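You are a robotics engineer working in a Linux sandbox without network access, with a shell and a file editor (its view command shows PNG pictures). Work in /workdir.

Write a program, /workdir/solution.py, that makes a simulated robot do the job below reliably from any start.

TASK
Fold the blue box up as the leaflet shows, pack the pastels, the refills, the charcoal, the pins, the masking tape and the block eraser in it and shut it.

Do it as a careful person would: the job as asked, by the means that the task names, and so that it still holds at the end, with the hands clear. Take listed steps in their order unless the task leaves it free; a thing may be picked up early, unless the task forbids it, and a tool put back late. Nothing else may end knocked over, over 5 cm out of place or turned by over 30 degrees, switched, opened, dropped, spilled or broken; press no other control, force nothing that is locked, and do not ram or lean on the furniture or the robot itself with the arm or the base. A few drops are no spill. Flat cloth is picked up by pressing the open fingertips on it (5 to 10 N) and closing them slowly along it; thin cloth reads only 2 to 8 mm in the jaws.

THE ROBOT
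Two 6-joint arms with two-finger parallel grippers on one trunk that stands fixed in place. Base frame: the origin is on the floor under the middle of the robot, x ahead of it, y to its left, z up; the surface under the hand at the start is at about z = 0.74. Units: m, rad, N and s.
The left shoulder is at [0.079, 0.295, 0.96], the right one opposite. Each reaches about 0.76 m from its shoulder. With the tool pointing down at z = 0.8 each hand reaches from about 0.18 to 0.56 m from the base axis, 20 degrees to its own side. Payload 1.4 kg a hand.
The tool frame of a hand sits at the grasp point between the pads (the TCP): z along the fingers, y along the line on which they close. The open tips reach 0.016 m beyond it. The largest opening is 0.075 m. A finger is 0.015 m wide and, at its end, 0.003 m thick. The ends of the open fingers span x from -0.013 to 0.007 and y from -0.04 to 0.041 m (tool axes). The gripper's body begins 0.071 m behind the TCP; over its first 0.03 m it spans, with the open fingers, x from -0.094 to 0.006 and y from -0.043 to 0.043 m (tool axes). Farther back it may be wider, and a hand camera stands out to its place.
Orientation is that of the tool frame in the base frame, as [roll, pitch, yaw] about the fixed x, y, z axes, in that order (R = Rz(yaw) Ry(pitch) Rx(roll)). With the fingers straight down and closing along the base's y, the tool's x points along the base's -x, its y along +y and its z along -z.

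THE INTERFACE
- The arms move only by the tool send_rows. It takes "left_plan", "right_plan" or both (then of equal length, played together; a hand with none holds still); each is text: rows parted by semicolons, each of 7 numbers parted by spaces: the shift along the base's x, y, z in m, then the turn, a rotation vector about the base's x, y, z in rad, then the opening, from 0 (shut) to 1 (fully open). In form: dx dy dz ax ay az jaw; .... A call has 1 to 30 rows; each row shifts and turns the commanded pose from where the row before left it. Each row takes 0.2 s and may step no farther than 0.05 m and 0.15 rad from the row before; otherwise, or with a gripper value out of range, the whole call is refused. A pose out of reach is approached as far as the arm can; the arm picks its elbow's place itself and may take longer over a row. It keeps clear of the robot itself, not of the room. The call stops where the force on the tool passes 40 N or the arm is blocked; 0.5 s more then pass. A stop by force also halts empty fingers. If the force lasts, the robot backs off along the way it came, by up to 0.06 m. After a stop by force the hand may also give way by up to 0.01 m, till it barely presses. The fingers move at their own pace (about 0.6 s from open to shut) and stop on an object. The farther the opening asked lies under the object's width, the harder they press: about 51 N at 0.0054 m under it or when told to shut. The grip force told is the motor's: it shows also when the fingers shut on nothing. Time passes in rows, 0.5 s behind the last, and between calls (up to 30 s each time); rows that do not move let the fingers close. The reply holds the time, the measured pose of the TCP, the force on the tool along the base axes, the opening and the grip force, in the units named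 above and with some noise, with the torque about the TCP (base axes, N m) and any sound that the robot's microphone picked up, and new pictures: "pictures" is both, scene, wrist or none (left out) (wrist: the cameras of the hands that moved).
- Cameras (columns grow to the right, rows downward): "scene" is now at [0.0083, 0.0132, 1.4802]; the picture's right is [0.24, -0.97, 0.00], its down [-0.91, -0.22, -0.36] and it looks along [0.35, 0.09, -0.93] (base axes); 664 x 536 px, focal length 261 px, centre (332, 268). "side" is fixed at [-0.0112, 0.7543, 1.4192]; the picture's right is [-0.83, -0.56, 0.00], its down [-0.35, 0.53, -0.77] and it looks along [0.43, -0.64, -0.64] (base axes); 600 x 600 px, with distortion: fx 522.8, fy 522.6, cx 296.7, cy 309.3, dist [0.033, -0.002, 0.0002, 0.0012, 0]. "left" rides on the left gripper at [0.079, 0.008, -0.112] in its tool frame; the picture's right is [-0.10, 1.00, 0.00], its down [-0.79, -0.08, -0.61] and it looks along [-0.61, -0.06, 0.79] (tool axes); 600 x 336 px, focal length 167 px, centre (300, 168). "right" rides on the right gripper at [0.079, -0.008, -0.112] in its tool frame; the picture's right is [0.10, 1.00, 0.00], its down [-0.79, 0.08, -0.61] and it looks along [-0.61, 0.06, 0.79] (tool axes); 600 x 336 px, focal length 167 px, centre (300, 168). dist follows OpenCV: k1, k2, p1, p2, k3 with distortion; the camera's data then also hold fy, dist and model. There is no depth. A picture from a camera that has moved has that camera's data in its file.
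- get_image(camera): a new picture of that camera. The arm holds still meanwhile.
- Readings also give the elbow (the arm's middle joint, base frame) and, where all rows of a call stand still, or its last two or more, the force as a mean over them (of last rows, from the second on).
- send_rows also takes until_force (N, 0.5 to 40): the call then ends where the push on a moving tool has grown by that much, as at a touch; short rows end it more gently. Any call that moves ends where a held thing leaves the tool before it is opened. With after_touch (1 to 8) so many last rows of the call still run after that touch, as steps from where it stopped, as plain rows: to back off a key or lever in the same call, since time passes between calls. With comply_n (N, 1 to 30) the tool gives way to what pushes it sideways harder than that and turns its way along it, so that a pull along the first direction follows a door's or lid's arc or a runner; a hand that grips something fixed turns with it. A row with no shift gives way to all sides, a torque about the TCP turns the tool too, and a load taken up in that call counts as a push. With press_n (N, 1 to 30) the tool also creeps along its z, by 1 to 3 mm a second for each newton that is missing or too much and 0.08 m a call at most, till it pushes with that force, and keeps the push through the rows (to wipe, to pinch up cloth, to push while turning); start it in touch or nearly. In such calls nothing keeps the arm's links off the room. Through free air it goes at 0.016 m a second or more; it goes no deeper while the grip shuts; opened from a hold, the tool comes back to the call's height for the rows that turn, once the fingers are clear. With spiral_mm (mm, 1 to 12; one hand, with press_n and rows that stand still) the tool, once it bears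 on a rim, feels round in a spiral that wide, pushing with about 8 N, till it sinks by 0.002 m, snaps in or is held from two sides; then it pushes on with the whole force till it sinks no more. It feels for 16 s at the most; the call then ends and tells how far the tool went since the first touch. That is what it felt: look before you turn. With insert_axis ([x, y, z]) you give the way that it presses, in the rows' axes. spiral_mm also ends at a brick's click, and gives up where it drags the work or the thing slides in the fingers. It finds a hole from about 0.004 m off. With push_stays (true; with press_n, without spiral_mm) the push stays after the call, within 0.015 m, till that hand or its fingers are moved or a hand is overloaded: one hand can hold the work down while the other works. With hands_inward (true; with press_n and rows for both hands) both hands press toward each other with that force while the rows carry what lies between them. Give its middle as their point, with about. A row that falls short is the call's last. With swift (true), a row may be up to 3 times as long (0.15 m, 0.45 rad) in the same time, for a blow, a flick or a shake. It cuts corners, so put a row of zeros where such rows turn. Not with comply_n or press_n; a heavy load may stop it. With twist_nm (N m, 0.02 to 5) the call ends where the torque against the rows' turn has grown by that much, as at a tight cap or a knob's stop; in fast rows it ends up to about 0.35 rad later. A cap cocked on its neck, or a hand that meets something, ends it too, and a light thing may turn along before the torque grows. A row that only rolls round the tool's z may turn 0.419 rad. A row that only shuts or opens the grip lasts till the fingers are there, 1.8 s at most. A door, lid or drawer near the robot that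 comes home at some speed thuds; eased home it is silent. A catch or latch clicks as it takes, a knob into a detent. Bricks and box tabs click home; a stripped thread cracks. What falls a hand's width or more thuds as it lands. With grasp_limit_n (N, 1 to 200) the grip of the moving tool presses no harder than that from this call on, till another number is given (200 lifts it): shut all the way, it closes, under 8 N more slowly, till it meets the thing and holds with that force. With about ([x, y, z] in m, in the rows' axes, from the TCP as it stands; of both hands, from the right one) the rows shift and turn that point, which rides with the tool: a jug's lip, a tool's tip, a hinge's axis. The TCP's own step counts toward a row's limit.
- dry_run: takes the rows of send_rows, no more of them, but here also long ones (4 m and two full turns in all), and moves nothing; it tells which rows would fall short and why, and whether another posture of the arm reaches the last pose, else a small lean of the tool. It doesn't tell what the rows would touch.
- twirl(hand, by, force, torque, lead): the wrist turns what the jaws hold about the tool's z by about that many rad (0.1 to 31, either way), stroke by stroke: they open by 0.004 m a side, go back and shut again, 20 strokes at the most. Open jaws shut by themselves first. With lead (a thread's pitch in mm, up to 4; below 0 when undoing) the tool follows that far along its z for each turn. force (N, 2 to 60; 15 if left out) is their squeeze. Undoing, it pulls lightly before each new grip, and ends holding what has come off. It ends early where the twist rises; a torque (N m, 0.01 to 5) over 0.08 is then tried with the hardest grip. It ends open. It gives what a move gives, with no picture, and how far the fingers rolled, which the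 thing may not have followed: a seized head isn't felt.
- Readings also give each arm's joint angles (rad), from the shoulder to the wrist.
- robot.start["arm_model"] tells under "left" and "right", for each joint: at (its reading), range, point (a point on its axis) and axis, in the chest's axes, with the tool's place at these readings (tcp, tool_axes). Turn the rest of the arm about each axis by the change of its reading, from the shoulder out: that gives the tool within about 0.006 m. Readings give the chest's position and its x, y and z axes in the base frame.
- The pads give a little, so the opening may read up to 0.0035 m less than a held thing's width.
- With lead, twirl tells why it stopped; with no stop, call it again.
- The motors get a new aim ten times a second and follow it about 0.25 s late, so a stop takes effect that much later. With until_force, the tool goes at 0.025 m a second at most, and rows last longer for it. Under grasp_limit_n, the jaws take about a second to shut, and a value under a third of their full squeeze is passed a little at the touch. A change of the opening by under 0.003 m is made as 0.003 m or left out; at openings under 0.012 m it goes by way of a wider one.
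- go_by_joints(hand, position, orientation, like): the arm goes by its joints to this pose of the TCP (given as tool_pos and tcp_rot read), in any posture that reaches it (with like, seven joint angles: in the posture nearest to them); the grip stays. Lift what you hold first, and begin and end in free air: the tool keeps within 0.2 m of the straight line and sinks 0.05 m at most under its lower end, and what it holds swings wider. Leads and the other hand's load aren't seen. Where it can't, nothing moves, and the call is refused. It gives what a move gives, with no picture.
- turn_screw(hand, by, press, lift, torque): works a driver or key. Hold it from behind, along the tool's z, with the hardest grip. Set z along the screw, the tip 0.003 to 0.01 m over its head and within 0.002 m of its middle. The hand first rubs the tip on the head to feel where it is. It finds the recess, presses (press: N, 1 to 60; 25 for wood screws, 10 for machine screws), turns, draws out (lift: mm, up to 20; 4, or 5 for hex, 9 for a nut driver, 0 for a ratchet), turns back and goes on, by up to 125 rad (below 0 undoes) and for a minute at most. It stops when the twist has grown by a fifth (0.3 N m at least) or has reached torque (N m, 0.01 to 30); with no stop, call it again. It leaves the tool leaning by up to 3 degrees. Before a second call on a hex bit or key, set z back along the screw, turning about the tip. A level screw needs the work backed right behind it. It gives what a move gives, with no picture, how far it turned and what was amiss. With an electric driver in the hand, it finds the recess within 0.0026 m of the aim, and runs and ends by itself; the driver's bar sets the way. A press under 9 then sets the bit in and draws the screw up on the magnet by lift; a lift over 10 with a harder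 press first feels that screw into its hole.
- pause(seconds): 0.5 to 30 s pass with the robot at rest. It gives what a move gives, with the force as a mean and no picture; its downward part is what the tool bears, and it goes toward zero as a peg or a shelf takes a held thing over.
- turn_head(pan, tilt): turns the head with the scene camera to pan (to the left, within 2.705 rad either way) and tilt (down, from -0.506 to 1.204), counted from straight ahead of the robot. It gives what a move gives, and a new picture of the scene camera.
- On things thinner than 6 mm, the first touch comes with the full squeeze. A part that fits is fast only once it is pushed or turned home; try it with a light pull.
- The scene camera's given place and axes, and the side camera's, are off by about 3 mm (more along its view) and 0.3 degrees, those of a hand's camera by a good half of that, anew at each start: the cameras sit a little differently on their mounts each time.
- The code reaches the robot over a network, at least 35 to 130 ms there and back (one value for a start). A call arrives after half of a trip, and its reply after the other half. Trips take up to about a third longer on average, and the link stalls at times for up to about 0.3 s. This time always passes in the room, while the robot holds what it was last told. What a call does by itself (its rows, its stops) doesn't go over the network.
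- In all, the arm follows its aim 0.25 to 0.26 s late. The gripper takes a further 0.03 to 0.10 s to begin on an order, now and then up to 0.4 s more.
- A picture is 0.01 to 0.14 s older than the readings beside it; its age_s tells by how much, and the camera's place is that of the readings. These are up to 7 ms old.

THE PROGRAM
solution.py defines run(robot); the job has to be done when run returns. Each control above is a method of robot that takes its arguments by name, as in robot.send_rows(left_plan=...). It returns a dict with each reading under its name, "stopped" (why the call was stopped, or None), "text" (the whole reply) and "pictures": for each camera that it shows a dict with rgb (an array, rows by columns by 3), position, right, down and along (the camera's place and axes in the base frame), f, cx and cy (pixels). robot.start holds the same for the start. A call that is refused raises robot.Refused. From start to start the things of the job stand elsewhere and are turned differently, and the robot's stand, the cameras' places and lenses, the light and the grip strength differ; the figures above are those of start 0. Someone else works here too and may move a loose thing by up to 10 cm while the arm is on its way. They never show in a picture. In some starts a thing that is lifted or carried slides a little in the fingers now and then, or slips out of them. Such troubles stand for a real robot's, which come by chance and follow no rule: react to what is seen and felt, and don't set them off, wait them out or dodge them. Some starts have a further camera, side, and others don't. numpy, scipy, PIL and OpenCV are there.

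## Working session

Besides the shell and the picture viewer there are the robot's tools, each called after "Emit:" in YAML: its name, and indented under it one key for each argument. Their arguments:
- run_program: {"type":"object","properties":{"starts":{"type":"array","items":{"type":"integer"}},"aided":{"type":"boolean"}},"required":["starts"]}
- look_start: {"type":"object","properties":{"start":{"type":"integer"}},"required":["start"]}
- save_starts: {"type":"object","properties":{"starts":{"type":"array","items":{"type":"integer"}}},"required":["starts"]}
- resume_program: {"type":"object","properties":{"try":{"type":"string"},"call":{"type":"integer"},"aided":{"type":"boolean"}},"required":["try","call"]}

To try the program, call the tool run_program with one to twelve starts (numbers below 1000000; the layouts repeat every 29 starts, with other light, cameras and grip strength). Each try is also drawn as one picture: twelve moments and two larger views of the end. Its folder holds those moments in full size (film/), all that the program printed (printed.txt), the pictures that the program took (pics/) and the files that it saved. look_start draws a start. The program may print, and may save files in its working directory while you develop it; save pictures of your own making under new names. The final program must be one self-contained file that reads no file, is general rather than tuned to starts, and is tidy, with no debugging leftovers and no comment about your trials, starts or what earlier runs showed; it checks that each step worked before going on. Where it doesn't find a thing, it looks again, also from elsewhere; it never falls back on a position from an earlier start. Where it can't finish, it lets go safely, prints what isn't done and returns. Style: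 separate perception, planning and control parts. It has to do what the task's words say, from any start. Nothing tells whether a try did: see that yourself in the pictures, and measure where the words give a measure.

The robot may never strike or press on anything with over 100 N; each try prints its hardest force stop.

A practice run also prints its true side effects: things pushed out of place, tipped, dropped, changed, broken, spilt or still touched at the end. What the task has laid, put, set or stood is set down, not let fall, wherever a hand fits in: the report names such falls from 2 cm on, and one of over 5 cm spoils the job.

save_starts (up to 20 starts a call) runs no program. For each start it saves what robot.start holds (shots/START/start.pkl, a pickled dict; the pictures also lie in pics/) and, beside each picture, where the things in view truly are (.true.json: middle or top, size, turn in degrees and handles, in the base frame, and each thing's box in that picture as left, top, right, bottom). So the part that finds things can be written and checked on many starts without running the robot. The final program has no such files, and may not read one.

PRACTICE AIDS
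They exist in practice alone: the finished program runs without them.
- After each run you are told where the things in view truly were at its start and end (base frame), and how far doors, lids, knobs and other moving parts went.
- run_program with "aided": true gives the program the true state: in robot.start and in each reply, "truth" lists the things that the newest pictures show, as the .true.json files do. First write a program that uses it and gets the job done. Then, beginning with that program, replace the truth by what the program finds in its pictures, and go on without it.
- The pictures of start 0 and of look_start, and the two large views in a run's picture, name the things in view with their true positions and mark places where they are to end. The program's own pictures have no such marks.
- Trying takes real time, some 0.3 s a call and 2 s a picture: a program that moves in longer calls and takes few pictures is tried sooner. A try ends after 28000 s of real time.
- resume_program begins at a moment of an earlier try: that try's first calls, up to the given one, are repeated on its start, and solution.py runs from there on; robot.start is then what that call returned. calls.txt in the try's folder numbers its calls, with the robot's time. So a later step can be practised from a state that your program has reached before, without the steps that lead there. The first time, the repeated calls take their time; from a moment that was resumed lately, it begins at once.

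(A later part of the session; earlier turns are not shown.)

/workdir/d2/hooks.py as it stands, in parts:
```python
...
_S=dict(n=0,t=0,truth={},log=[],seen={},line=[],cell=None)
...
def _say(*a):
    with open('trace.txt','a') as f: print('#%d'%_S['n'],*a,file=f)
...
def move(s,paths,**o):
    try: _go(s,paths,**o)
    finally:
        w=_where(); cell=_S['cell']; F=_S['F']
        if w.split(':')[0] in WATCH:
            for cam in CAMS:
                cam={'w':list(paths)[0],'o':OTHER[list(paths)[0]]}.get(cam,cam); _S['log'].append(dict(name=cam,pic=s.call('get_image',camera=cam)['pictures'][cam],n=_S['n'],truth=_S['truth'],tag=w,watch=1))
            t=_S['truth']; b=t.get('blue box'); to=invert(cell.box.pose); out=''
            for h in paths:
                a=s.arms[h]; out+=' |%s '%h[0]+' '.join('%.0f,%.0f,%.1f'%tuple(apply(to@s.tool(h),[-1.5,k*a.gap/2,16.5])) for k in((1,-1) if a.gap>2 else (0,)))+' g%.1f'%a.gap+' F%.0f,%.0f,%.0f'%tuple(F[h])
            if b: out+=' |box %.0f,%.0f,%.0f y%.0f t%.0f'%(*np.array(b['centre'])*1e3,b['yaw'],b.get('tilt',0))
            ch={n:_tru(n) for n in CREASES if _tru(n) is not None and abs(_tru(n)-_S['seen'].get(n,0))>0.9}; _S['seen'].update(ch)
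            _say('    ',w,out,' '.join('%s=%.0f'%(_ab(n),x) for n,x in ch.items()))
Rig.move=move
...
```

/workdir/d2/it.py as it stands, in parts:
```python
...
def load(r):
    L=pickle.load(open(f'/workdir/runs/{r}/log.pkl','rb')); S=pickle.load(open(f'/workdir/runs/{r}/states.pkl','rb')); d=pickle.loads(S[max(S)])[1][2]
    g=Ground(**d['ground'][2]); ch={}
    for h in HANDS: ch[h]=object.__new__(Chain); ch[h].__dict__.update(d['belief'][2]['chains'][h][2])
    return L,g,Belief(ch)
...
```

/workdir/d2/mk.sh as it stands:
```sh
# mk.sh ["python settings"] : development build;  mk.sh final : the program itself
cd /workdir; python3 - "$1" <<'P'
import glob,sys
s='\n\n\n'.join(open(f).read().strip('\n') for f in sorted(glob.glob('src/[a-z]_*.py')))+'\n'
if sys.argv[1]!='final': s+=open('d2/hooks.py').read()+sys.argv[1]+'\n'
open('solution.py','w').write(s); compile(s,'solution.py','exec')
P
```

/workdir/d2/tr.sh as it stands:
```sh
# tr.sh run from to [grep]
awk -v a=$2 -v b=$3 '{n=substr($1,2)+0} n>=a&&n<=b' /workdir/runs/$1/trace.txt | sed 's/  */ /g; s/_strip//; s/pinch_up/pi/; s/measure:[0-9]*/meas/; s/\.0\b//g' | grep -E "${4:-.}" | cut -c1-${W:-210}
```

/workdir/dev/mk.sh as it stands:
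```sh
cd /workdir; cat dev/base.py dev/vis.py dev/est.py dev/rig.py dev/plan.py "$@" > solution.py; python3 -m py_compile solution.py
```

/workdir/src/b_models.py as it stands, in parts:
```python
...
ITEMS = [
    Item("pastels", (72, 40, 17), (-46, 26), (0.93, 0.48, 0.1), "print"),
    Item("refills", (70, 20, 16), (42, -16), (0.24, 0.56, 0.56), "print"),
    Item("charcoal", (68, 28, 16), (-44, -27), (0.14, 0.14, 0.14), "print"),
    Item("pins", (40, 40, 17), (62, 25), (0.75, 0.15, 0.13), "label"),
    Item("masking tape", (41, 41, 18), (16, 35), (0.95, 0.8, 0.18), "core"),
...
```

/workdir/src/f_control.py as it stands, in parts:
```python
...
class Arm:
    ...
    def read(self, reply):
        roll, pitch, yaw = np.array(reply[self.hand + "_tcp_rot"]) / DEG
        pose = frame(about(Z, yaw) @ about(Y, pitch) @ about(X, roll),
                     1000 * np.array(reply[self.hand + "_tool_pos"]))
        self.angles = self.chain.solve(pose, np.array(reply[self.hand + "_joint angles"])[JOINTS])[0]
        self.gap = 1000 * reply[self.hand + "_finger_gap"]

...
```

View /workdir/tmp/a.png

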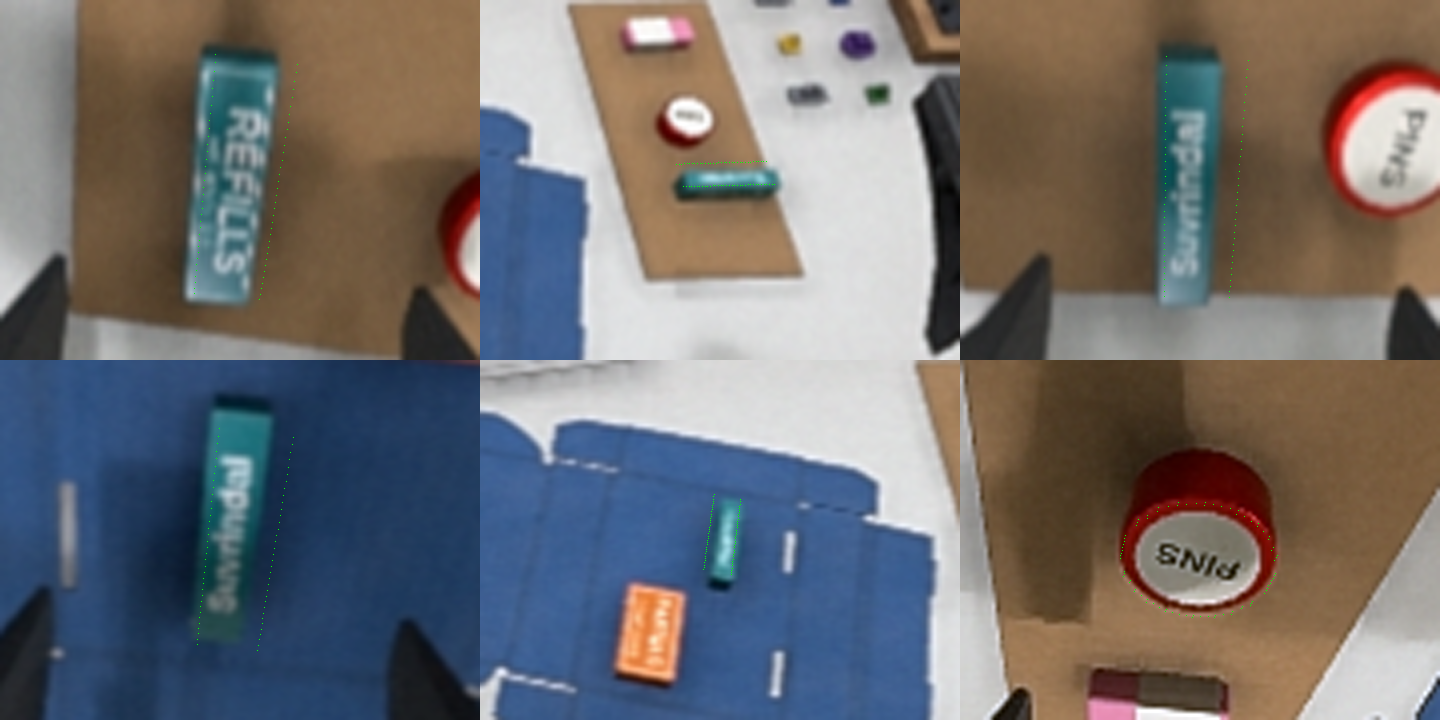

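```bash
cd /workdir && sed -n '/^class Grasp/,/^class Planner/p' src/e_planning.py; sed -n '/    def stows/,$p' src/e_planning.py; ls runs/082_start33/film
```

```text
class Grasp(Way):
    """Takes an item from above.  Spare: by how much the fingers open wider than it."""
    item: Item
    spot: np.ndarray
    turn: float
    tilt: float
    roll: float
    spare: float
    MIDDLE = (-1.5, 0, 12)

    @property
    def width(self):
        return self.item.size[0 if self.turn % 180 else 1]

    def pose(self, spare):
        """A rolled hand goes lower, so that its upper finger gets hold as well."""
        gap = min(self.width + spare, OPEN)
        waypoint = hand_at(ZERO, self.turn, self.tilt, self.roll, gap, at=self.MIDDLE)
        tips = apply(waypoint.pose, np.r_[finger_points(gap, 1, [0]), finger_points(gap, -1, [0])])
        lift = np.clip(8 - self.width * abs(sin(self.roll)), 0, 4.5) - tips[:, 2].min()
        return waypoint._replace(pose=self.spot @ waypoint.shifted(z=lift).pose)

    def above(self):
        return self.pose(OPEN).shifted(z=HOVER - 12)

    def keys(self):
        return [self.above(), self.pose(self.spare)]


@dataclass
class Stow(Way):
    """Sets a grasped item down in its slot; one that hangs askew pivots flat between the pads."""
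    grasp: Grasp
    turn: float
    tilt: float

    def pose(self, height=0, spare=7):
        lying = replace(self.grasp, spot=self.grasp.item.home, turn=self.turn, tilt=self.tilt, roll=0)
        return lying.pose(spare).shifted(z=height)

    def keys(self):
        return [self.pose(HOVER), self.pose()]


def lid_ways(kind, angles, tilts):
    return [kind("left", abs(tilt - tilts[0]) / 2, angles["back"], angles["lid"], angles["flap"], tilt)
            for tilt in tilts]


def pinches(name, angle):
    stride = PANELS[name].width / 4 if name in SIDES else 15
    return [Pinch(hand, 2 * abs(k) + 44 - roll, name, angle, k * stride, sense, roll)
            for hand in HANDS for k in (0, -1, 1) for sense in (1, -1) for roll in (44, 37)]


def sweeps(name, angle, peak):
    stride = PANELS[name].width / 4 if name in SIDES else 15
    return [Sweep(hand, abs(k) + tilt / 10, name, angle, k * stride, sense, tilt, peak)
            for hand in HANDS for k in (0, -1, 1) for sense in (1, -1) for tilt in (0, 12, 25)]


def ear_turns(name, angles, peak):
    angle, wall = angles[name], angles[PANELS[name].parent]
    return [EarTurn(hand, lead / 8, name, angle, wall, max(angle, 0) + lead, peak)
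            for hand in HANDS for lead in range(0, 49, 8)]


def cracks(angles):
    return [Crack(hand, tilt / 2, angles, tilt) for hand in HANDS for tilt in (0, 10)]


def tucks():
    return [Tuck(hand, abs(tilt - 10) / 4, tilt) for hand in HANDS for tilt in (10, 0, 20)]


def wall_presses(offset):
    return [WallPress(hand, tilt / 2, offset, tilt) for hand in HANDS for tilt in (0, 10)]


def grips_to_slide(box):
    names = [side for side in SIDES if box.angles[side] > 72] + ["front"] * is_locked(box.angles)
    if not names:
        return [Drag("left", abs(offset + 30) / 20, offset, -box.yaw / 2) for offset in (-60, -30, 0, 30)]
    return [WallGrip(hand, abs(offset) / 20 + tilt / 10 + 3 * (name in SIDES), name, offset, sense, tilt)
            for name in names for hand in HANDS for offset in (0, -35, 35) for sense in (1, -1)
            for tilt in (0, 15)]


def is_locked(angles):
    """Only its tabs keep the front wall upright."""
    return bool(angles["front"] > 83)


def is_inside(spot):
    return bool((abs(spot[:2, 3]) < (95, 70)).all())


def offset(item, spot, other):
    """By how much an item has shifted and turned between two spots."""
    turn = 0 if item.round else abs(wrap(heading(spot[:2, 0]) - heading(other[:2, 0]), 180))
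    return length(spot[:2, 3] - other[:2, 3]), turn


def is_stowed(item, spot):
    shift, turn = offset(item, spot, item.home)
    return shift < 7 and turn < 10


# ---- room ----------------------------------------------------------------------------

AMPLE = 20          # clearance beyond which more is no better
NO_ROOM = -99.0


def slabs(shapes):
    """The panels that stand off the table in any of these shapes: (frames, centres, half sizes)."""
    found = []
    for angles in shapes:
        for name, fold in panel_frames(angles).items():
            if fold[2, 2] < 0.98 or fold[2, 3] > 6 or name == "flap":
                corners = np.array(PANELS[name].outline)
                found.append((invert(fold), np.r_[corners.min(0) + corners.max(0), CARD] / 2,
                              np.r_[np.ptp(corners, axis=0), CARD] / 2))
    return found


def off_card(points, found, radii=0):
    return np.min([(length(np.maximum(abs(apply(fold, points) - centre) - half, 0)) - radii).min(-1)
                   for fold, centre, half in found], axis=0)


def off_things(waypoint, found):
    """How near the hand comes to any of these slabs."""
    fingers = [finger_points(waypoint.gap, side, range(0, 73, 4)) for side in (1, -1)]
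    return off_card(apply(waypoint.pose, np.vstack([HAND_BODY] + fingers)), found)


def off_trunk(balls):
    """From the platform that carries the arms."""
    return (length(np.maximum(balls[..., [0, 2]] - (170, 868), 0)) - RADII).min(-1)


def apart(balls, others):
    squares = ((balls ** 2).sum(-1)[..., None] + (others ** 2).sum(-1)[..., None, :]
               - 2 * balls @ others.swapaxes(-1, -2))
    return (np.sqrt(abs(squares)) - RADII - RADII[:, None]).min((-1, -2))


def reach(chain, poses, gaps):
    """The room that an arm has at each of these poses, and its balls."""
    angles, miss = chain.solve(poses)
    balls = arm_balls(chain, angles, gaps)
    room = np.minimum(150 * chain.slack(angles), off_trunk(balls) + 4)
    return np.where(miss < 0.5, room, NO_ROOM), balls


def poses_of(waypoints):
    return np.array([w.pose for w in waypoints]), np.array([w.gap for w in waypoints], float)


@dataclass
class Plan:
    score: float = NO_ROOM
    room: float = NO_ROOM
    box: Box = None             # where the box has to lie
    way: Way = None
    hold: Waypoint = None       # of the other hand, which presses the box on the table
    grip: Way = None            # by which the box is slid there


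class Planner:
    def stows(self, item, spots):
        """The ways to put an item in its slot, each with its best grasp.  Spots: of all, in the box frame."""
        found = slabs([self.box.angles]) + [
            (invert(spot), other.size[2] / 2 * Z, np.array(other.size) / 2)
            for other, spot in spots.items() if other != item]
        turns = range(0, 360, 30 if item.round else 90 if item.size[0] < OPEN - 18 else 180)
        ways = []
        for hand in HANDS:
            grasps = self._grasps(hand, item, spots[item], turns, found)
            for turn, tilt in lattice(turns, (0, 10, 20, 30)):
                fitting = [(grasp.cost + (grasp.tilt - tilt) ** 2 / 80, k) for k, grasp in enumerate(grasps)
                           if (item.round or (grasp.turn - turn) % 180 == 0) and abs(grasp.tilt - tilt) <= 30]
                if fitting:
                    cost, best = min(fitting)
                    way = Stow(hand, cost, grasps[best], turn, tilt)
                    ways.append(replace(way, cost=cost + 3 * max(5 - off_things(way.pose(), found), 0)))
        return sorted(ways, key=lambda way: way.cost)[:30]

    def _grasps(self, hand, item, spot, turns, found):
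        rolls = [0] if item.round else [0, *lattice((1, -1), (4, 8, 12, 15, 18, 21)).prod(1)]
        grasps = [Grasp(hand, abs(tilt) / 8 + abs(roll) / 2 + (22 - spare) / 3, item, spot, turn, tilt, roll, spare)
                  for turn, tilt, roll, spare in lattice(turns, (-20, -10, 0, 10, 20, 28, 35), rolls, (22, 10))]
        poses, gaps = poses_of([key for grasp in grasps for key in grasp.keys()])
        rooms = reach(self.chains[hand], self.box.pose @ poses, gaps)[0].reshape(-1, 2).min(1)
        usable = []
        for grasp, room in zip(itertools.compress(grasps, rooms > 3), rooms[rooms > 3]):
            free = off_things(grasp.pose(grasp.spare), found)
            if free > 1.5:
                usable.append(replace(grasp, cost=grasp.cost + max(12 - room, 0) / 2 + 2 * max(7 - free, 0)))
        return usable

    def route(self, hand, postures, goal, gap):
        """Joint angles by way of which an arm gets to a goal through free air."""
        chain, start = self.chains[hand], postures[hand][0]
        other = arm_balls(self.chains[OTHER[hand]], *postures[OTHER[hand]])
        found, body = slabs([self.box.angles]), hand_points(max(gap, postures[hand][1]))
        to_box, parked = invert(self.box.pose), chain.solve(PARKED[hand].pose)[0]

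        def room(angles):
            points, balls = apply(to_box @ chain.forward(angles)[0], body), arm_balls(chain, angles, gap)
            return np.min([off_card(points, found), off_card(apply(to_box, balls[:, 8:]), found, RADII[8:]),
                           points[..., 2].min(-1) - 25, off_trunk(balls), apart(balls, other),
                           200 * chain.slack(angles) + 5])

        def raised(angles, by):
            return chain.solve(frame(origin=by * Z) @ chain.forward(angles)[0], angles)[0]

        def worth(nodes):
            path = np.vstack([np.linspace(a, b, 14) for a, b in zip([start] + nodes, nodes)])
            return min(room(path) + 2, room(np.array([start, goal])), AMPLE) - len(nodes)

        lifts = [([], [])] + [([raised(start, by)], [raised(goal, by)]) for by in (50, 110)]
        return max((up + via + down + [goal] for via in ([], [parked]) for up, down in lifts), key=worth)

    def lookouts(self, names, cameras):
        """For each hand that can: (worth, hand, waypoint) from which the creases' angles show best."""
        columns = [3 + CREASES.index(name) for name in names]
        carried = np.flatnonzero(CARRIED[MARK_PANEL][:, np.array(columns) - 3].any(1))
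        target = mark_places(self.box, carried)[0].mean(0)
        found, to_box, results = slabs([self.box.angles]), invert(self.box.pose), []
        for hand, (camera, free) in cameras.items():
            chain = self.chains[hand]
            choices = lattice((-50, -25, 0, 25, 50), (0, 20, 40), (45, 85))
            points = [hand_at(target, chain.bearing(target) + turn, tilt, gap=OPEN, at=(12, 0, TIP[2] + off))
                      for turn, tilt, off in choices]
            points = [w.shifted(z=max(0, TABLE + HOVER - apply(w.pose, TIP)[2])) for w in points]
            poses = poses_of(points)[0]
            usable = ((reach(chain, poses, OPEN)[0] > 12)
                      & (off_card(apply(to_box @ poses, hand_points(OPEN)), found) > 20))
            ranked = []
            for waypoint in itertools.compress(points, usable):
                seeing = replace(camera, pose=waypoint.pose @ camera.pose)
                marks = visible_marks(seeing, free, self.box)
                slopes = mark_slopes(seeing, self.box, marks.index, marks.normal)[2][:, columns]
                ranked.append((np.log((slopes ** 2).sum(0) + 0.01).mean(), hand, waypoint))
            results += [max(ranked, key=lambda entry: entry[0])] if ranked else []
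        return sorted(results, key=lambda entry: -entry[0])

00_0s.png
01_10s.png
02_28s.png
03_50s.png
04_67s.png
05_81s.png
06_89s.png
07_102s.png
08_123s.png
09_127s.png
10_131s.png
11_134s.png
```

```bash
cd /workdir && cat src/f_control.py; sed -n '/^class Item/,$p' src/b_models.py
```

```text
# ======================================================================================
# Control
# ======================================================================================

class Trouble(Exception):
    """An attempt that has to be broken off."""


class Slipped(Trouble):
    """What the fingers held has left them."""


class Arm:
    """Turns wanted joint angles and loads into rows, allowing for friction, sag and softness."""
    PLAY = np.array([1, 4, 1, 9, 8.5, 9]) / 1000                # rad that friction holds back
    STIFFNESS = np.array([200, 350, 250, 19, 10.5, 9]) * 1000   # N mm per rad

    def __init__(self, hand, chain, reply):
        self.hand, self.chain, self.sag = hand, chain, np.zeros(6)
        self.read(reply)
        self.opening = min(self.gap, OPEN)
        self.anchor()

    def read(self, reply):
        roll, pitch, yaw = np.array(reply[self.hand + "_tcp_rot"]) / DEG
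        pose = frame(about(Z, yaw) @ about(Y, pitch) @ about(X, roll),
                     1000 * np.array(reply[self.hand + "_tool_pos"]))
        self.angles = self.chain.solve(pose, np.array(reply[self.hand + "_joint angles"])[JOINTS])[0]
        self.gap = 1000 * reply[self.hand + "_finger_gap"]

    def anchor(self):
        """The commanded pose has become the measured one."""
        self.wanted = self.expected = self.aimed = self.commanded = self.angles
        self.goal, self.wrench = None, np.zeros(6)

    def learn_sag(self, trust):
        """For an arm at rest in free air.  Part of each miss is chance."""
        self.sag = self.sag + trust * (self.expected - self.angles)
        self.expected = self.angles

    def row(self, angles, opening, wrench):
        lead = angles - self.expected
        self.aimed = np.where(abs(lead) > 3e-4,
                              angles + self.sag + self.PLAY * np.clip(lead / 0.0015, -1, 1), self.aimed)
        self.expected = np.clip(self.expected, self.aimed - self.sag - self.PLAY,
                                self.aimed - self.sag + self.PLAY)
        command = np.clip(self.aimed + self.chain.jacobian(angles)[1].T @ wrench / self.STIFFNESS,
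                          self.chain.low + 0.002, self.chain.high - 0.002)
        step = difference(*self.chain.forward(np.array([command, self.commanded]))[0])
        self.wanted, self.commanded, self.opening, self.wrench = angles, command, opening, wrench
        return np.r_[step[:3] / 1000, step[3:], np.clip(opening / OPEN, 0, 1)]


class Rig:
    """Moves the hands to where they should truly be.  All waypoints are in the base frame."""

    def __init__(self, robot):
        self.robot = robot
        self.belief = Belief({hand: Chain(robot.start, hand) for hand in HANDS})
        self.arms = {hand: Arm(hand, self.belief.chains[hand], robot.start) for hand in HANDS}
        self.clicks = 0

    def call(self, control, **arguments):
        try:
            reply = getattr(self.robot, control)(**arguments)
        except self.robot.Refused as refusal:
            raise Trouble(f"{control} was refused: {refusal}") from None
        if "left_tool_pos" in reply:
            for arm in self.arms.values():
                arm.read(reply)
        self.clicks += str(reply.get("heard", "")).count("click")
        return reply

    def postures(self):
        return {hand: (arm.angles, arm.gap) for hand, arm in self.arms.items()}

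    def tool(self, hand):
        return self.belief.tool_pose(hand, self.arms[hand].angles)

    def aim(self, hand):
        arm = self.arms[hand]
        return self.belief.tool_pose(hand, arm.wanted) if arm.goal is None else arm.goal

    def here(self, hand):
        return Waypoint(self.aim(hand), self.arms[hand].opening)

    def readings_for(self, hand, pose, near=None):
        if near is None:
            near = self.belief.true_chain(hand).solve(pose)[0]
        angles, miss = self.belief.readings_for(hand, pose, near)
        if miss > 6:
            raise Trouble(f"out of the {hand} hand's reach")
        return angles

    def move(self, paths, step=35, turn=0.11, dwell=0, sudden=False, **options):
        """Straight from waypoint to waypoint.  Sudden: the fingers get their opening at once."""
        tracks = {hand: [] for hand in paths}
        last = {hand: (self.aim(hand), self.arms[hand].opening, self.arms[hand].wrench) for hand in paths}
        for stage in zip(*paths.values()):
            count = 1
            for hand, end in zip(paths, stage):
                way = difference(end.pose, last[hand][0])
                count = max(count, int(np.ceil(max(length(way[:3]) / step, length(way[3:]) / turn,
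                                                   length(end.force - last[hand][2][:3]) / 8) - 1e-6)))
            for hand, end in zip(paths, stage):
                pose, gap, wrench = last[hand]
                gap = end.gap if sudden else gap
                for share in np.arange(1, count + 1) / count:
                    near = tracks[hand][-1][0] if tracks[hand] else self.arms[hand].wanted
                    tracks[hand].append((self.readings_for(hand, blend(pose, end.pose, share), near),
                                         gap + share * (end.gap - gap), wrench + share * (end.wrench - wrench)))
                last[hand] = (end.pose, end.gap, end.wrench)
        self._play(tracks, dwell, **options)
        for hand in paths:
            self.arms[hand].goal = last[hand][0]

    def swing(self, routes, goals, **options):
        """From node to node of each route by the joints, through free air."""
        tracks = {}
        for hand, nodes in routes.items():
            legs = zip([self.arms[hand].wanted] + nodes, nodes)
            tracks[hand] = [(angles, goals[hand].gap, np.zeros(6)) for a, b in legs
                            for angles in np.linspace(a, b, int(abs(b - a).max() / 0.09) + 2)[1:]]
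        count = max(map(len, tracks.values()))
        self._play({hand: track + track[-1:] * (count - len(track)) for hand, track in tracks.items()},
                   2, **options)
        for hand in routes:
            self.arms[hand].goal = goals[hand].pose
            self.arms[hand].learn_sag(0.6)

    def settle(self, hand):
        """Nudge a hand in free air if it is not where it should be."""
        for _ in range(2):
            self.arms[hand].learn_sag(0.5)
            if length(apply(self.tool(hand), TIP) - apply(self.aim(hand), TIP)) <= 2:
                break
            self.move({hand: [self.here(hand)]}, dwell=1)

    def _play(self, tracks, dwell, carrying=False, **options):
        stages = list(zip(*tracks.values()))
        stages += stages[-1:] * dwell
        while stages:
            rows, owners = [], []
            for index, stage in enumerate(stages):
                steps = np.array([self.arms[hand].row(*point) for hand, point in zip(tracks, stage)])
                parts = int(max(length(steps[:, :3]).max() / 0.0495, length(steps[:, 3:6]).max() / 0.149)) + 1
                steps[:, :6] /= parts
                rows += [steps] * parts
                owners += [index] * parts
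            done = self._send(list(tracks), rows, carrying, options)
            stages = stages[owners[done] + 1:] if done < len(rows) else []

    def _send(self, hands, rows, carrying, options):
        """The number of rows that ran.  Card that springs out of the fingers is no trouble."""
        for first in range(0, len(rows), 30):
            plans = {hand + "_plan": "; ".join(" ".join(f"{value:.5f}" for value in row[k])
                                               for row in rows[first:first + 30])
                     for k, hand in enumerate(hands)}
            reply = self.call("send_rows", **plans, **options)
            stopped = reply["stopped"] or next((key for key in reply if "out of reach" in key), None)
            if stopped:
                for hand in hands:
                    self.arms[hand].anchor()
                if "left the tool" not in stopped:
                    raise Trouble(stopped)
                if carrying:
                    raise Slipped(stopped)
                row = re.search(r"row (\d+)", stopped)
                return first + int(row.group(1)) - 1 if row else first
        return len(rows)

class Item:
    """A thing to pack.  Its spot is the pose of the middle of its underside, x along its length."""
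    name: str
    size: tuple         # length, width, height
    slot: tuple         # where it goes on the floor of the box, its length along u
    colour: tuple       # against the white of the table
    pattern: str        # of its top: "print", "label", "core" or "sleeve"

    @property
    def round(self):
        return self.size[0] == self.size[1]

    @property
    def home(self):
        return frame(origin=(*self.slot, CARD))

    def outside(self, x, y):
        """How far points lie outside its outline."""
        if self.round:
            return np.hypot(x, y) - self.size[0] / 2
        return np.maximum(abs(x) - self.size[0] / 2, abs(y) - self.size[1] / 2)

    def paint(self, x, y):
        """The light that its top gives off, which is the square of what a picture reads."""
        off, across = self.outside(x, y), y / self.size[1]
        if self.pattern == "print":     # a thin border and two lines of text
            text = 0.38 * (abs(across - 0.135) < 3.9 / self.size[1]) + 0.19 * (abs(across + 0.26) < 0.08)
            ink = 0.7 * ramp(abs(off + self.size[1] / 12), 1, 0) + text * (abs(x) < 0.375 * self.size[0])
        else:
            ink = {"label": off < -3.7, "core": off < -8.5, "sleeve": abs(x + 6.5) < 15}[self.pattern]
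        plain = np.square(self.colour)
        return plain + ink[..., None] * ((0.02 if self.pattern == "core" else 1) - plain)


# The slots leave room for the fingers, and along the walls for the lid's wings and flap.
ITEMS = [
    Item("pastels", (72, 40, 17), (-46, 26), (0.93, 0.48, 0.1), "print"),
    Item("refills", (70, 20, 16), (42, -16), (0.24, 0.56, 0.56), "print"),
    Item("charcoal", (68, 28, 16), (-44, -27), (0.14, 0.14, 0.14), "print"),
    Item("pins", (40, 40, 17), (62, 25), (0.75, 0.15, 0.13), "label"),
    Item("masking tape", (41, 41, 18), (16, 35), (0.95, 0.8, 0.18), "core"),
    Item("block eraser", (52, 22, 16), (42, -43), (1.0, 0.62, 0.77), "sleeve")]
```

```bash
cd /workdir && python3 -c "
import cv2,pickle,numpy as np
a=cv2.imread('runs/082_start33/film/05_81s.png'); b=cv2.imread('runs/082_start33/film/04_67s.png'); print(a.shape); cv2.imwrite('tmp/a.png',np.hstack([b,a]))
for s in pickle.load(open('runs/082_start33/sag.pkl','rb')):
    if 33<=s[1]<=40: print(s[:3])
"; grep -rl -i "moved\b" runs/08[12]*/ 2>/dev/null | head
```

```text
(400, 640, 3)
('right', 34, 'fetch:2565')
('right', 36, 'fetch:2573')
('right', 40, 'let_go:2228')
runs/081_start14/solution.py
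runs/081_start15/solution.py
runs/081_start27/solution.py
runs/081_start5/solution.py
runs/082_start29/solution.py
runs/082_start30/solution.py
runs/082_start31/solution.py
runs/082_start33/solution.py
runs/082_start43/solution.py
runs/082_start54/solution.py
```

View /workdir/tmp/a.png

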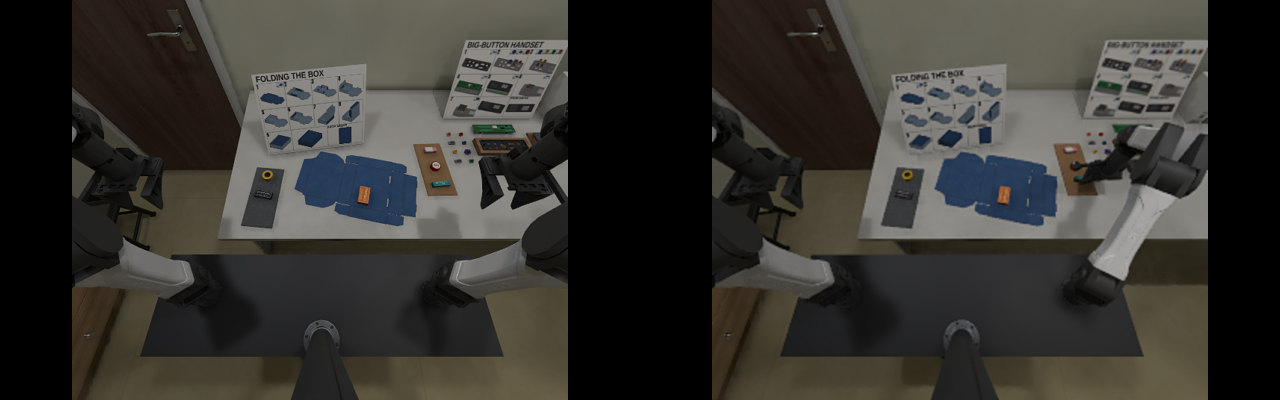

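```bash
cd /workdir && python3 - <<'E'
s=open('d2/hooks.py').read()
s=s.replace("            _say('    ',w,out,","            for i in ITEMS:\n                x=t.get(i.name); x=x and '%.0f,%.0f,%.0f y%.0f t%.0f'%(*np.array(x['centre'])*1e3,x['yaw'],x.get('tilt',0))\n                if x and x!=_S['seen'].get(i.name): _S['seen'][i.name]=x; out+=' %s %s'%(i.name[:3],x)\n            _say('    ',w,out,")
open('d2/hooks.py','w').write(s)
E
bash d2/mk.sh "AID=True; UNTIL=12; RESUME=('082_start33',30); WATCH=('fetch',); CAMS=('w',)" && python3 -c "import solution" && echo ok
```

```text
ok
```

Emit:
resume_program:
  try: "082_start33"
  call: 30
  aided: true

```text
start 33: the program ran to its end; ended at 176 s after 46 calls; force stops 0; side effects: none; picture: runs/083_start33/film.png
truly, at the start (base frame, m): blue box middle [0.455, -0.202, 0.741], turned -13.0 degrees; pastels middle [0.333, 0.23, 0.753], turned -92.0 degrees; blue box inside top [0.455, -0.2, 0.743], turned -13.0 degrees; refills middle [0.463, -0.474, 0.753], turned -85.0 degrees; charcoal middle [0.417, 0.222, 0.753], turned -102.0 degrees; pins middle [0.548, -0.472, 0.753], turned -95.0 degrees; masking tape middle [0.502, 0.214, 0.754], turned -93.0 degrees; block eraser middle [0.633, -0.47, 0.753], turned -86.0 degrees; blue box left lid wing middle [0.392, 0.011, 0.741], turned to 0.0 degrees (shut 90.0, open 0.0); blue box left back ear middle [0.36, -0.08, 0.741], turned to 0.0 degrees (shut 90.0, open 0.0); felt pad middle [0.417, 0.222, 0.742], turned -96.0 degrees; blue box lid middle [0.498, -0.017, 0.741], turned to 0.0 degrees (shut 90.0, open 0.0); blue box left side middle [0.338, -0.175, 0.741], turned to 0.0 degrees (shut 90.0, open 0.0); blue box lid flap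 middle [0.518, 0.069, 0.741], turned to 0.0 degrees (shut 90.0, open 0.0); blue box back wall middle [0.477, -0.107, 0.741], turned to -0.0 degrees (shut 90.0, open 0.0); blue box left front ear middle [0.315, -0.272, 0.741], turned to -0.0 degrees (shut 90.0, open 0.0)
truly, at the end (base frame, m): blue box middle [0.455, -0.202, 0.741], turned -13.0 degrees; pastels middle [0.413, -0.165, 0.751], turned 167.0 degrees; blue box inside top [0.455, -0.2, 0.743], turned -13.0 degrees; refills middle [0.494, -0.486, 0.755], turned -92.0 degrees; charcoal middle [0.417, 0.222, 0.753], turned -102.0 degrees; pins middle [0.548, -0.472, 0.753], turned -95.0 degrees; masking tape middle [0.502, 0.214, 0.754], turned -93.0 degrees; block eraser middle [0.633, -0.47, 0.753], turned -86.0 degrees; blue box left front ear middle [0.315, -0.272, 0.741], turned to -0.0 degrees (shut 90.0, open 0.0); blue box inner wall middle [0.421, -0.349, 0.741], turned to -0.0 degrees (shut 90.0, open 0.0); blue box wall top middle [0.427, -0.323, 0.741], turned to -0.0 degrees (shut 90.0, open 0.0); blue box front wall middle [0.433, -0.297, 0.741], turned to -0.0 degrees (shut 90.0, open 0.0); felt pad middle [0.417, 0.222, 0.742], turned -96.0 degrees; blue box left side middle [0.338, -0.175, 0.741], turned to 0.0 degrees (shut 90.0, open 0.0); cork pad middle [0.548, -0.472, 0.742], turned -89.0 degrees; blue box right front ear middle [0.549, -0.326, 0.741], turned to -0.0 degrees (shut 90.0, open 0.0)
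truly, parts that move: blue box left lid wing turns from 90 (shut) to 0 (open) degrees: 0 at the start, 0 to 0 on the way, 0 at the end; blue box left back ear turns from 90 (shut) to 0 (open) degrees: 0 at the start, 0 to 0 on the way, 0 at the end; blue box lid turns from 90 (shut) to 0 (open) degrees: 0 at the start, 0 to 0 on the way, -0 at the end; blue box left side turns from 90 (shut) to 0 (open) degrees: 0 at the start, 0 to 0 on the way, 0 at the end; blue box lid flap turns from 90 (shut) to 0 (open) degrees: 0 at the start, 0 to 0 on the way, 0 at the end; blue box back wall turns from 90 (shut) to 0 (open) degrees: -0 at the start, -0 to -0 on the way, 0 at the end; blue box left front ear turns from 90 (shut) to 0 (open) degrees: -0 at the start, -0 to -0 on the way, -0 at the end; blue box inner wall turns from 90 (shut) to 0 (open) degrees: 0 at the start, 0 to 0 on the way, -0 at the end
| 12@30 [Trouble the fingers have no proper hold of the refills] [Trouble no sign of the refills] [Trouble no sign of the refills] [Trouble out of the right hand's reach] [Trouble out of the right hand's reach] [Trouble out of the right hand's reach] FAILED t=176 cpu=29
```

```bash
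cd /workdir && bash d2/tr.sh 083_start33 30 70; cat d2/wp.py; python3 d2/wp.py 083_start33 30 45 right "(150,40,450,336)" 4
```

```text
#30 STEP 12 pack the refills
#33 Stow room 20 hand=right cost=0 turn=0 tilt=0 grasp 0 t0 r0 s22 
#35 item r refills 460,-477,745 y-86 true 463,-474,745 y-85 t0
#37 fetch:2573 |r 90,-257,29.2 50,-269,29.2 g41.6 F-0,-0,1 |box 455,-202,741 y-13 t0 pas 413,-165,751 y167 t0 ref 496,-486,753 y-83 t0 cha 417,222,753 y-102 t0 pin 548,-472,753 y-95 t0 mas 502,214,754 y-93 t0 b
#39 fetch:2574 |r 89,-257,16.1 67,-264,15.2 g23.7 F-6,2,10 |box 455,-202,741 y-13 t0 
#41 fetch:2576 |r 72,-263,9.5 g0 F-3,2,1 |box 455,-202,741 y-13 t0 ref 481,-487,755 y-86 t90 
#41 TROUBLE Trouble the fingers have no proper hold of the refills
#45 item s refills 492,-490,745 y-94 true 494,-486,747 y-92 t90
#45 Stow room 20 hand=right cost=4 turn=0 tilt=0 grasp 0 t0 r0 s10 
#47 item r refills none true 494,-486,747 y-92 t90
#47 TROUBLE Trouble no sign of the refills
#51 item s refills 492,-490,745 y-94 true 494,-486,747 y-92 t90
#51 Stow room 20 hand=right cost=4 turn=0 tilt=0 grasp 0 t0 r0 s10 
#53 item r refills none true 494,-486,747 y-92 t90
#53 TROUBLE Trouble no sign of the refills
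#57 item s refills 492,-491,745 y-94 true 494,-486,747 y-92 t90
#57 Stow room 20 hand=right cost=4 turn=0 tilt=0 grasp 0 t0 r0 s10 
#59 item r refills 491,-489,745 y90 true 494,-486,747 y-92 t90
#60 fetch:2573 |r 143,-265,70.5 69,-277,70.3 g75 F-10,4,0 |box 455,-202,741 y-13 t0 ref 494,-486,755 y-92 t90 
#60 TROUBLE Trouble out of the right hand's reach
#64 item s refills 492,-490,745 y-94 true 494,-486,747 y-92 t90
#64 Stow room 20 hand=right cost=4 turn=0 tilt=0 grasp 0 t0 r0 s10 
#66 item r refills 492,-488,745 y90 true 494,-486,747 y-92 t90
#67 fetch:2573 |r 141,-263,70.2 67,-275,70.1 g75 F-2,0,0 |box 455,-202,741 y-13 t0 
#67 TROUBLE Trouble out of the right hand's reach
# wp.py run from to [cam] [scale] : sheet of watched pictures
import sys,pickle,numpy as np,cv2
L=pickle.load(open('/workdir/runs/%s/log.pkl'%sys.argv[1],'rb')); a,b=int(sys.argv[2]),int(sys.argv[3]); cam=sys.argv[4] if len(sys.argv)>4 else ''
crop=eval(sys.argv[5]) if len(sys.argv)>5 else None; cols=int(sys.argv[6]) if len(sys.argv)>6 else 3
ims=[]
for r in L:
    if a<=r['n']<=b and (cam in('','all') or r['name'][0]==cam[0] and (r['name']==cam or len(cam)==1)):
        im=np.ascontiguousarray(r['pic']['rgb'][...,::-1])
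        if r['name'] in('left','right'): im=im[::-1,::-1]
        if crop: im=im[crop[1]:crop[3],crop[0]:crop[2]]
        im=cv2.resize(im,(1200//cols,int(1200//cols*im.shape[0]/im.shape[1])),interpolation=cv2.INTER_CUBIC); cv2.putText(im,'%d %s'%(r['n'],r['tag'][-12:]),(3,14),0,.45,(0,255,255),1); ims.append(im)
h=max(i.shape[0] for i in ims); ims=[np.pad(i,((0,h-i.shape[0]),(0,0),(0,0))) for i in ims]
while len(ims)%cols: ims.append(ims[0]*0)
cv2.imwrite('/workdir/tmp/w.png',np.vstack([np.hstack(ims[i:i+cols]) for i in range(0,len(ims),cols)])); print(len(ims))
4
```

View /workdir/tmp/w.png

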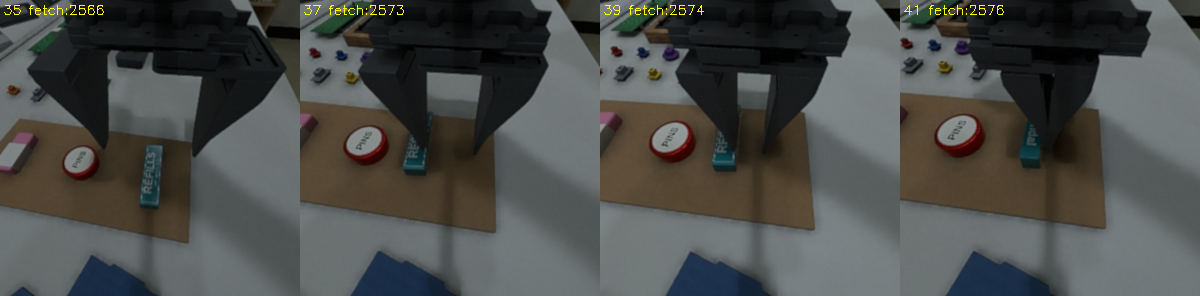

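```bash
cd /workdir && sed -n '/^class Ground/,$p' src/c_perception.py; sed -n '1,/^def pinch_up/p' src/h_skills.py; cat d2/ed.py
```

```text
class Ground:
    """Where the box may lie."""
    edge: float             # x of the table's near edge
    limit: float            # x up to which the blank lay, so that nothing stands in the way
    distance: np.ndarray    # on the map: how far it is to the next other thing

    def room(self, points):
        rows = np.rint((points[..., 0] - MAP_X[0]) / MAP_STEP).astype(int)
        columns = np.rint((points[..., 1] - MAP_Y[0]) / MAP_STEP).astype(int)
        return self.distance[rows.clip(0, len(MAP_X) - 1), columns.clip(0, len(MAP_Y) - 1)]

    def level(self, point):
        """The height at which a thing lies: on a pad, or else on the box or the table."""
        return TABLE + (5 if self.room(point) < 0 else 2)


def signed_distance(taken):
    outside, inside = (cv2.distanceTransform(mask, cv2.DIST_L2, 5) for mask in (1 - taken, taken))
    return MAP_STEP * (outside - inside + taken - 0.5)


def survey_ground(view, box):
    colour = from_above(view.colour, view.camera, MAP_X, MAP_Y, TABLE + 2)
    card = from_above(render(view.camera, box, 1)[0], view.camera, MAP_X, MAP_Y, TABLE + 2) > 0.2
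    card = cv2.dilate(card.astype(np.uint8), np.ones((5, 5), np.uint8))
    bare = (colour.min(2) > 0.55) & (np.ptp(colour, axis=2) < 0.2 * colour.max(2))
    taken = cv2.morphologyEx((~bare & (card == 0)).astype(np.uint8), cv2.MORPH_OPEN, np.ones((3, 3)))
    ahead = abs(MAP_Y - box.y) < 300
    bright = cv2.erode((bare & (colour.min(2) > 0.72)).astype(np.uint8), np.ones((3, 3)))
    edge = np.percentile(MAP_X[bright[:, ahead].argmax(0)], 30) - MAP_STEP
    taken[MAP_X < edge + 12] = 0
    return Ground(edge, box.corners()[:, 0].max(), signed_distance(taken))
# ======================================================================================
# Skills
# ======================================================================================

def drag(cell, grip, goal):
    """Draw the flat blank over the table."""
    cell.travel({hand: above.on(cell.box) for hand, above in zip(HANDS, grip.pair(HOVER))})
    cell.look("left")
    for hand, pressing in zip(HANDS, grip.pair()):
        cell.place(hand, pressing.shifted(z=7))
        cell.touch(hand, pressing)
    cell.go_both([grip.pair(press=6)], step=4)
    paths = {}
    for hand, pressing in zip(HANDS, grip.pair(press=6)):
        start, end = pressing.on(cell.box), pressing.on(goal)
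        way = apply(end.pose, TIP) - apply(start.pose, TIP)
        force = start.force + 3.5 * way / max(length(way), 1)
        paths[hand] = [pressing.on(cell.box.toward(goal, share))._replace(force=force)
                       for share in (0.02, 0.5, 1)] + [end, end.shifted(z=12)]
    cell.rig.move(paths, step=12)
    cell.belief.expect_place((goal.x, goal.y, goal.yaw), 10)
    cell.go_both([grip.pair(HOVER + 20)], dwell=1)
    cell.look("left", reaches=(24, 14, 7, 3))


def slide(cell, grip, goal):
    """Move the box over the table by one of its walls."""
    hand = grip.hand
    cell.approach(hand, grip.pose(HOVER, 48))
    cell.place(hand, grip.pose(gap=48))
    if cell.shut(hand, grip.pose(), 25) > 14:
        raise Trouble("the wall is not between the fingers")
    path = [grip.pose().shifted(z=3).on(cell.box.toward(goal, share)) for share in np.linspace(0, 1, 6)]
    cell.rig.move({hand: path + [grip.pose().on(goal)]}, step=14, turn=0.05, dwell=1)
    cell.belief.expect_place((goal.x, goal.y, goal.yaw), 5)
    cell.release(hand, grip.pose(gap=40), grip.pose(HOVER + 15, 40))
    cell.look(hand)


def prepare(cell, ways, shapes=(), spots=(), press=23):
    """Choose a way, slide the box if there is no room for any, and hold it down."""
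    spots = [spot for spot in spots if spot[1] > -60 or cell.box.angles["front"] < 10]
    for moves in range(4):
        plan = cell.planner.arrange(ways, shapes, spots, press, moves)
        if not plan.grip:
            break
        (drag if isinstance(plan.grip, Drag) else slide)(cell, plan.grip, plan.box)
    if plan.room < 0:
        raise Trouble("the arms have no room for it")
    if plan.hold:
        cell.hold_down(OTHER[plan.way.hand], plan.hold)
    return plan.way


def shapes_with(cell, *changes):
    return [cell.box.angles] + [cell.box.folded(change).angles for change in changes]


def pinch_up(cell, name):
def sub(f,a,b,n=1):
    p='/workdir/src/'+[x for x in __import__('os').listdir('/workdir/src') if x.startswith(f+'_')][0] if len(f)==1 else f
    s=open(p).read(); assert s.count(a)>=1,('missing',f,a[:60]); assert n!=1 or s.count(a)==1,('many',f,a[:60]); open(p,'w').write(s.replace(a,b))
def between(f,a,b,new):
    p='/workdir/src/'+[x for x in __import__('os').listdir('/workdir/src') if x.startswith(f+'_')][0] if len(f)==1 else f
    s=open(p).read(); i=s.index(a); j=s.index(b,i+1) if b else len(s); open(p,'w').write(s[:i]+new+s[j:])
```

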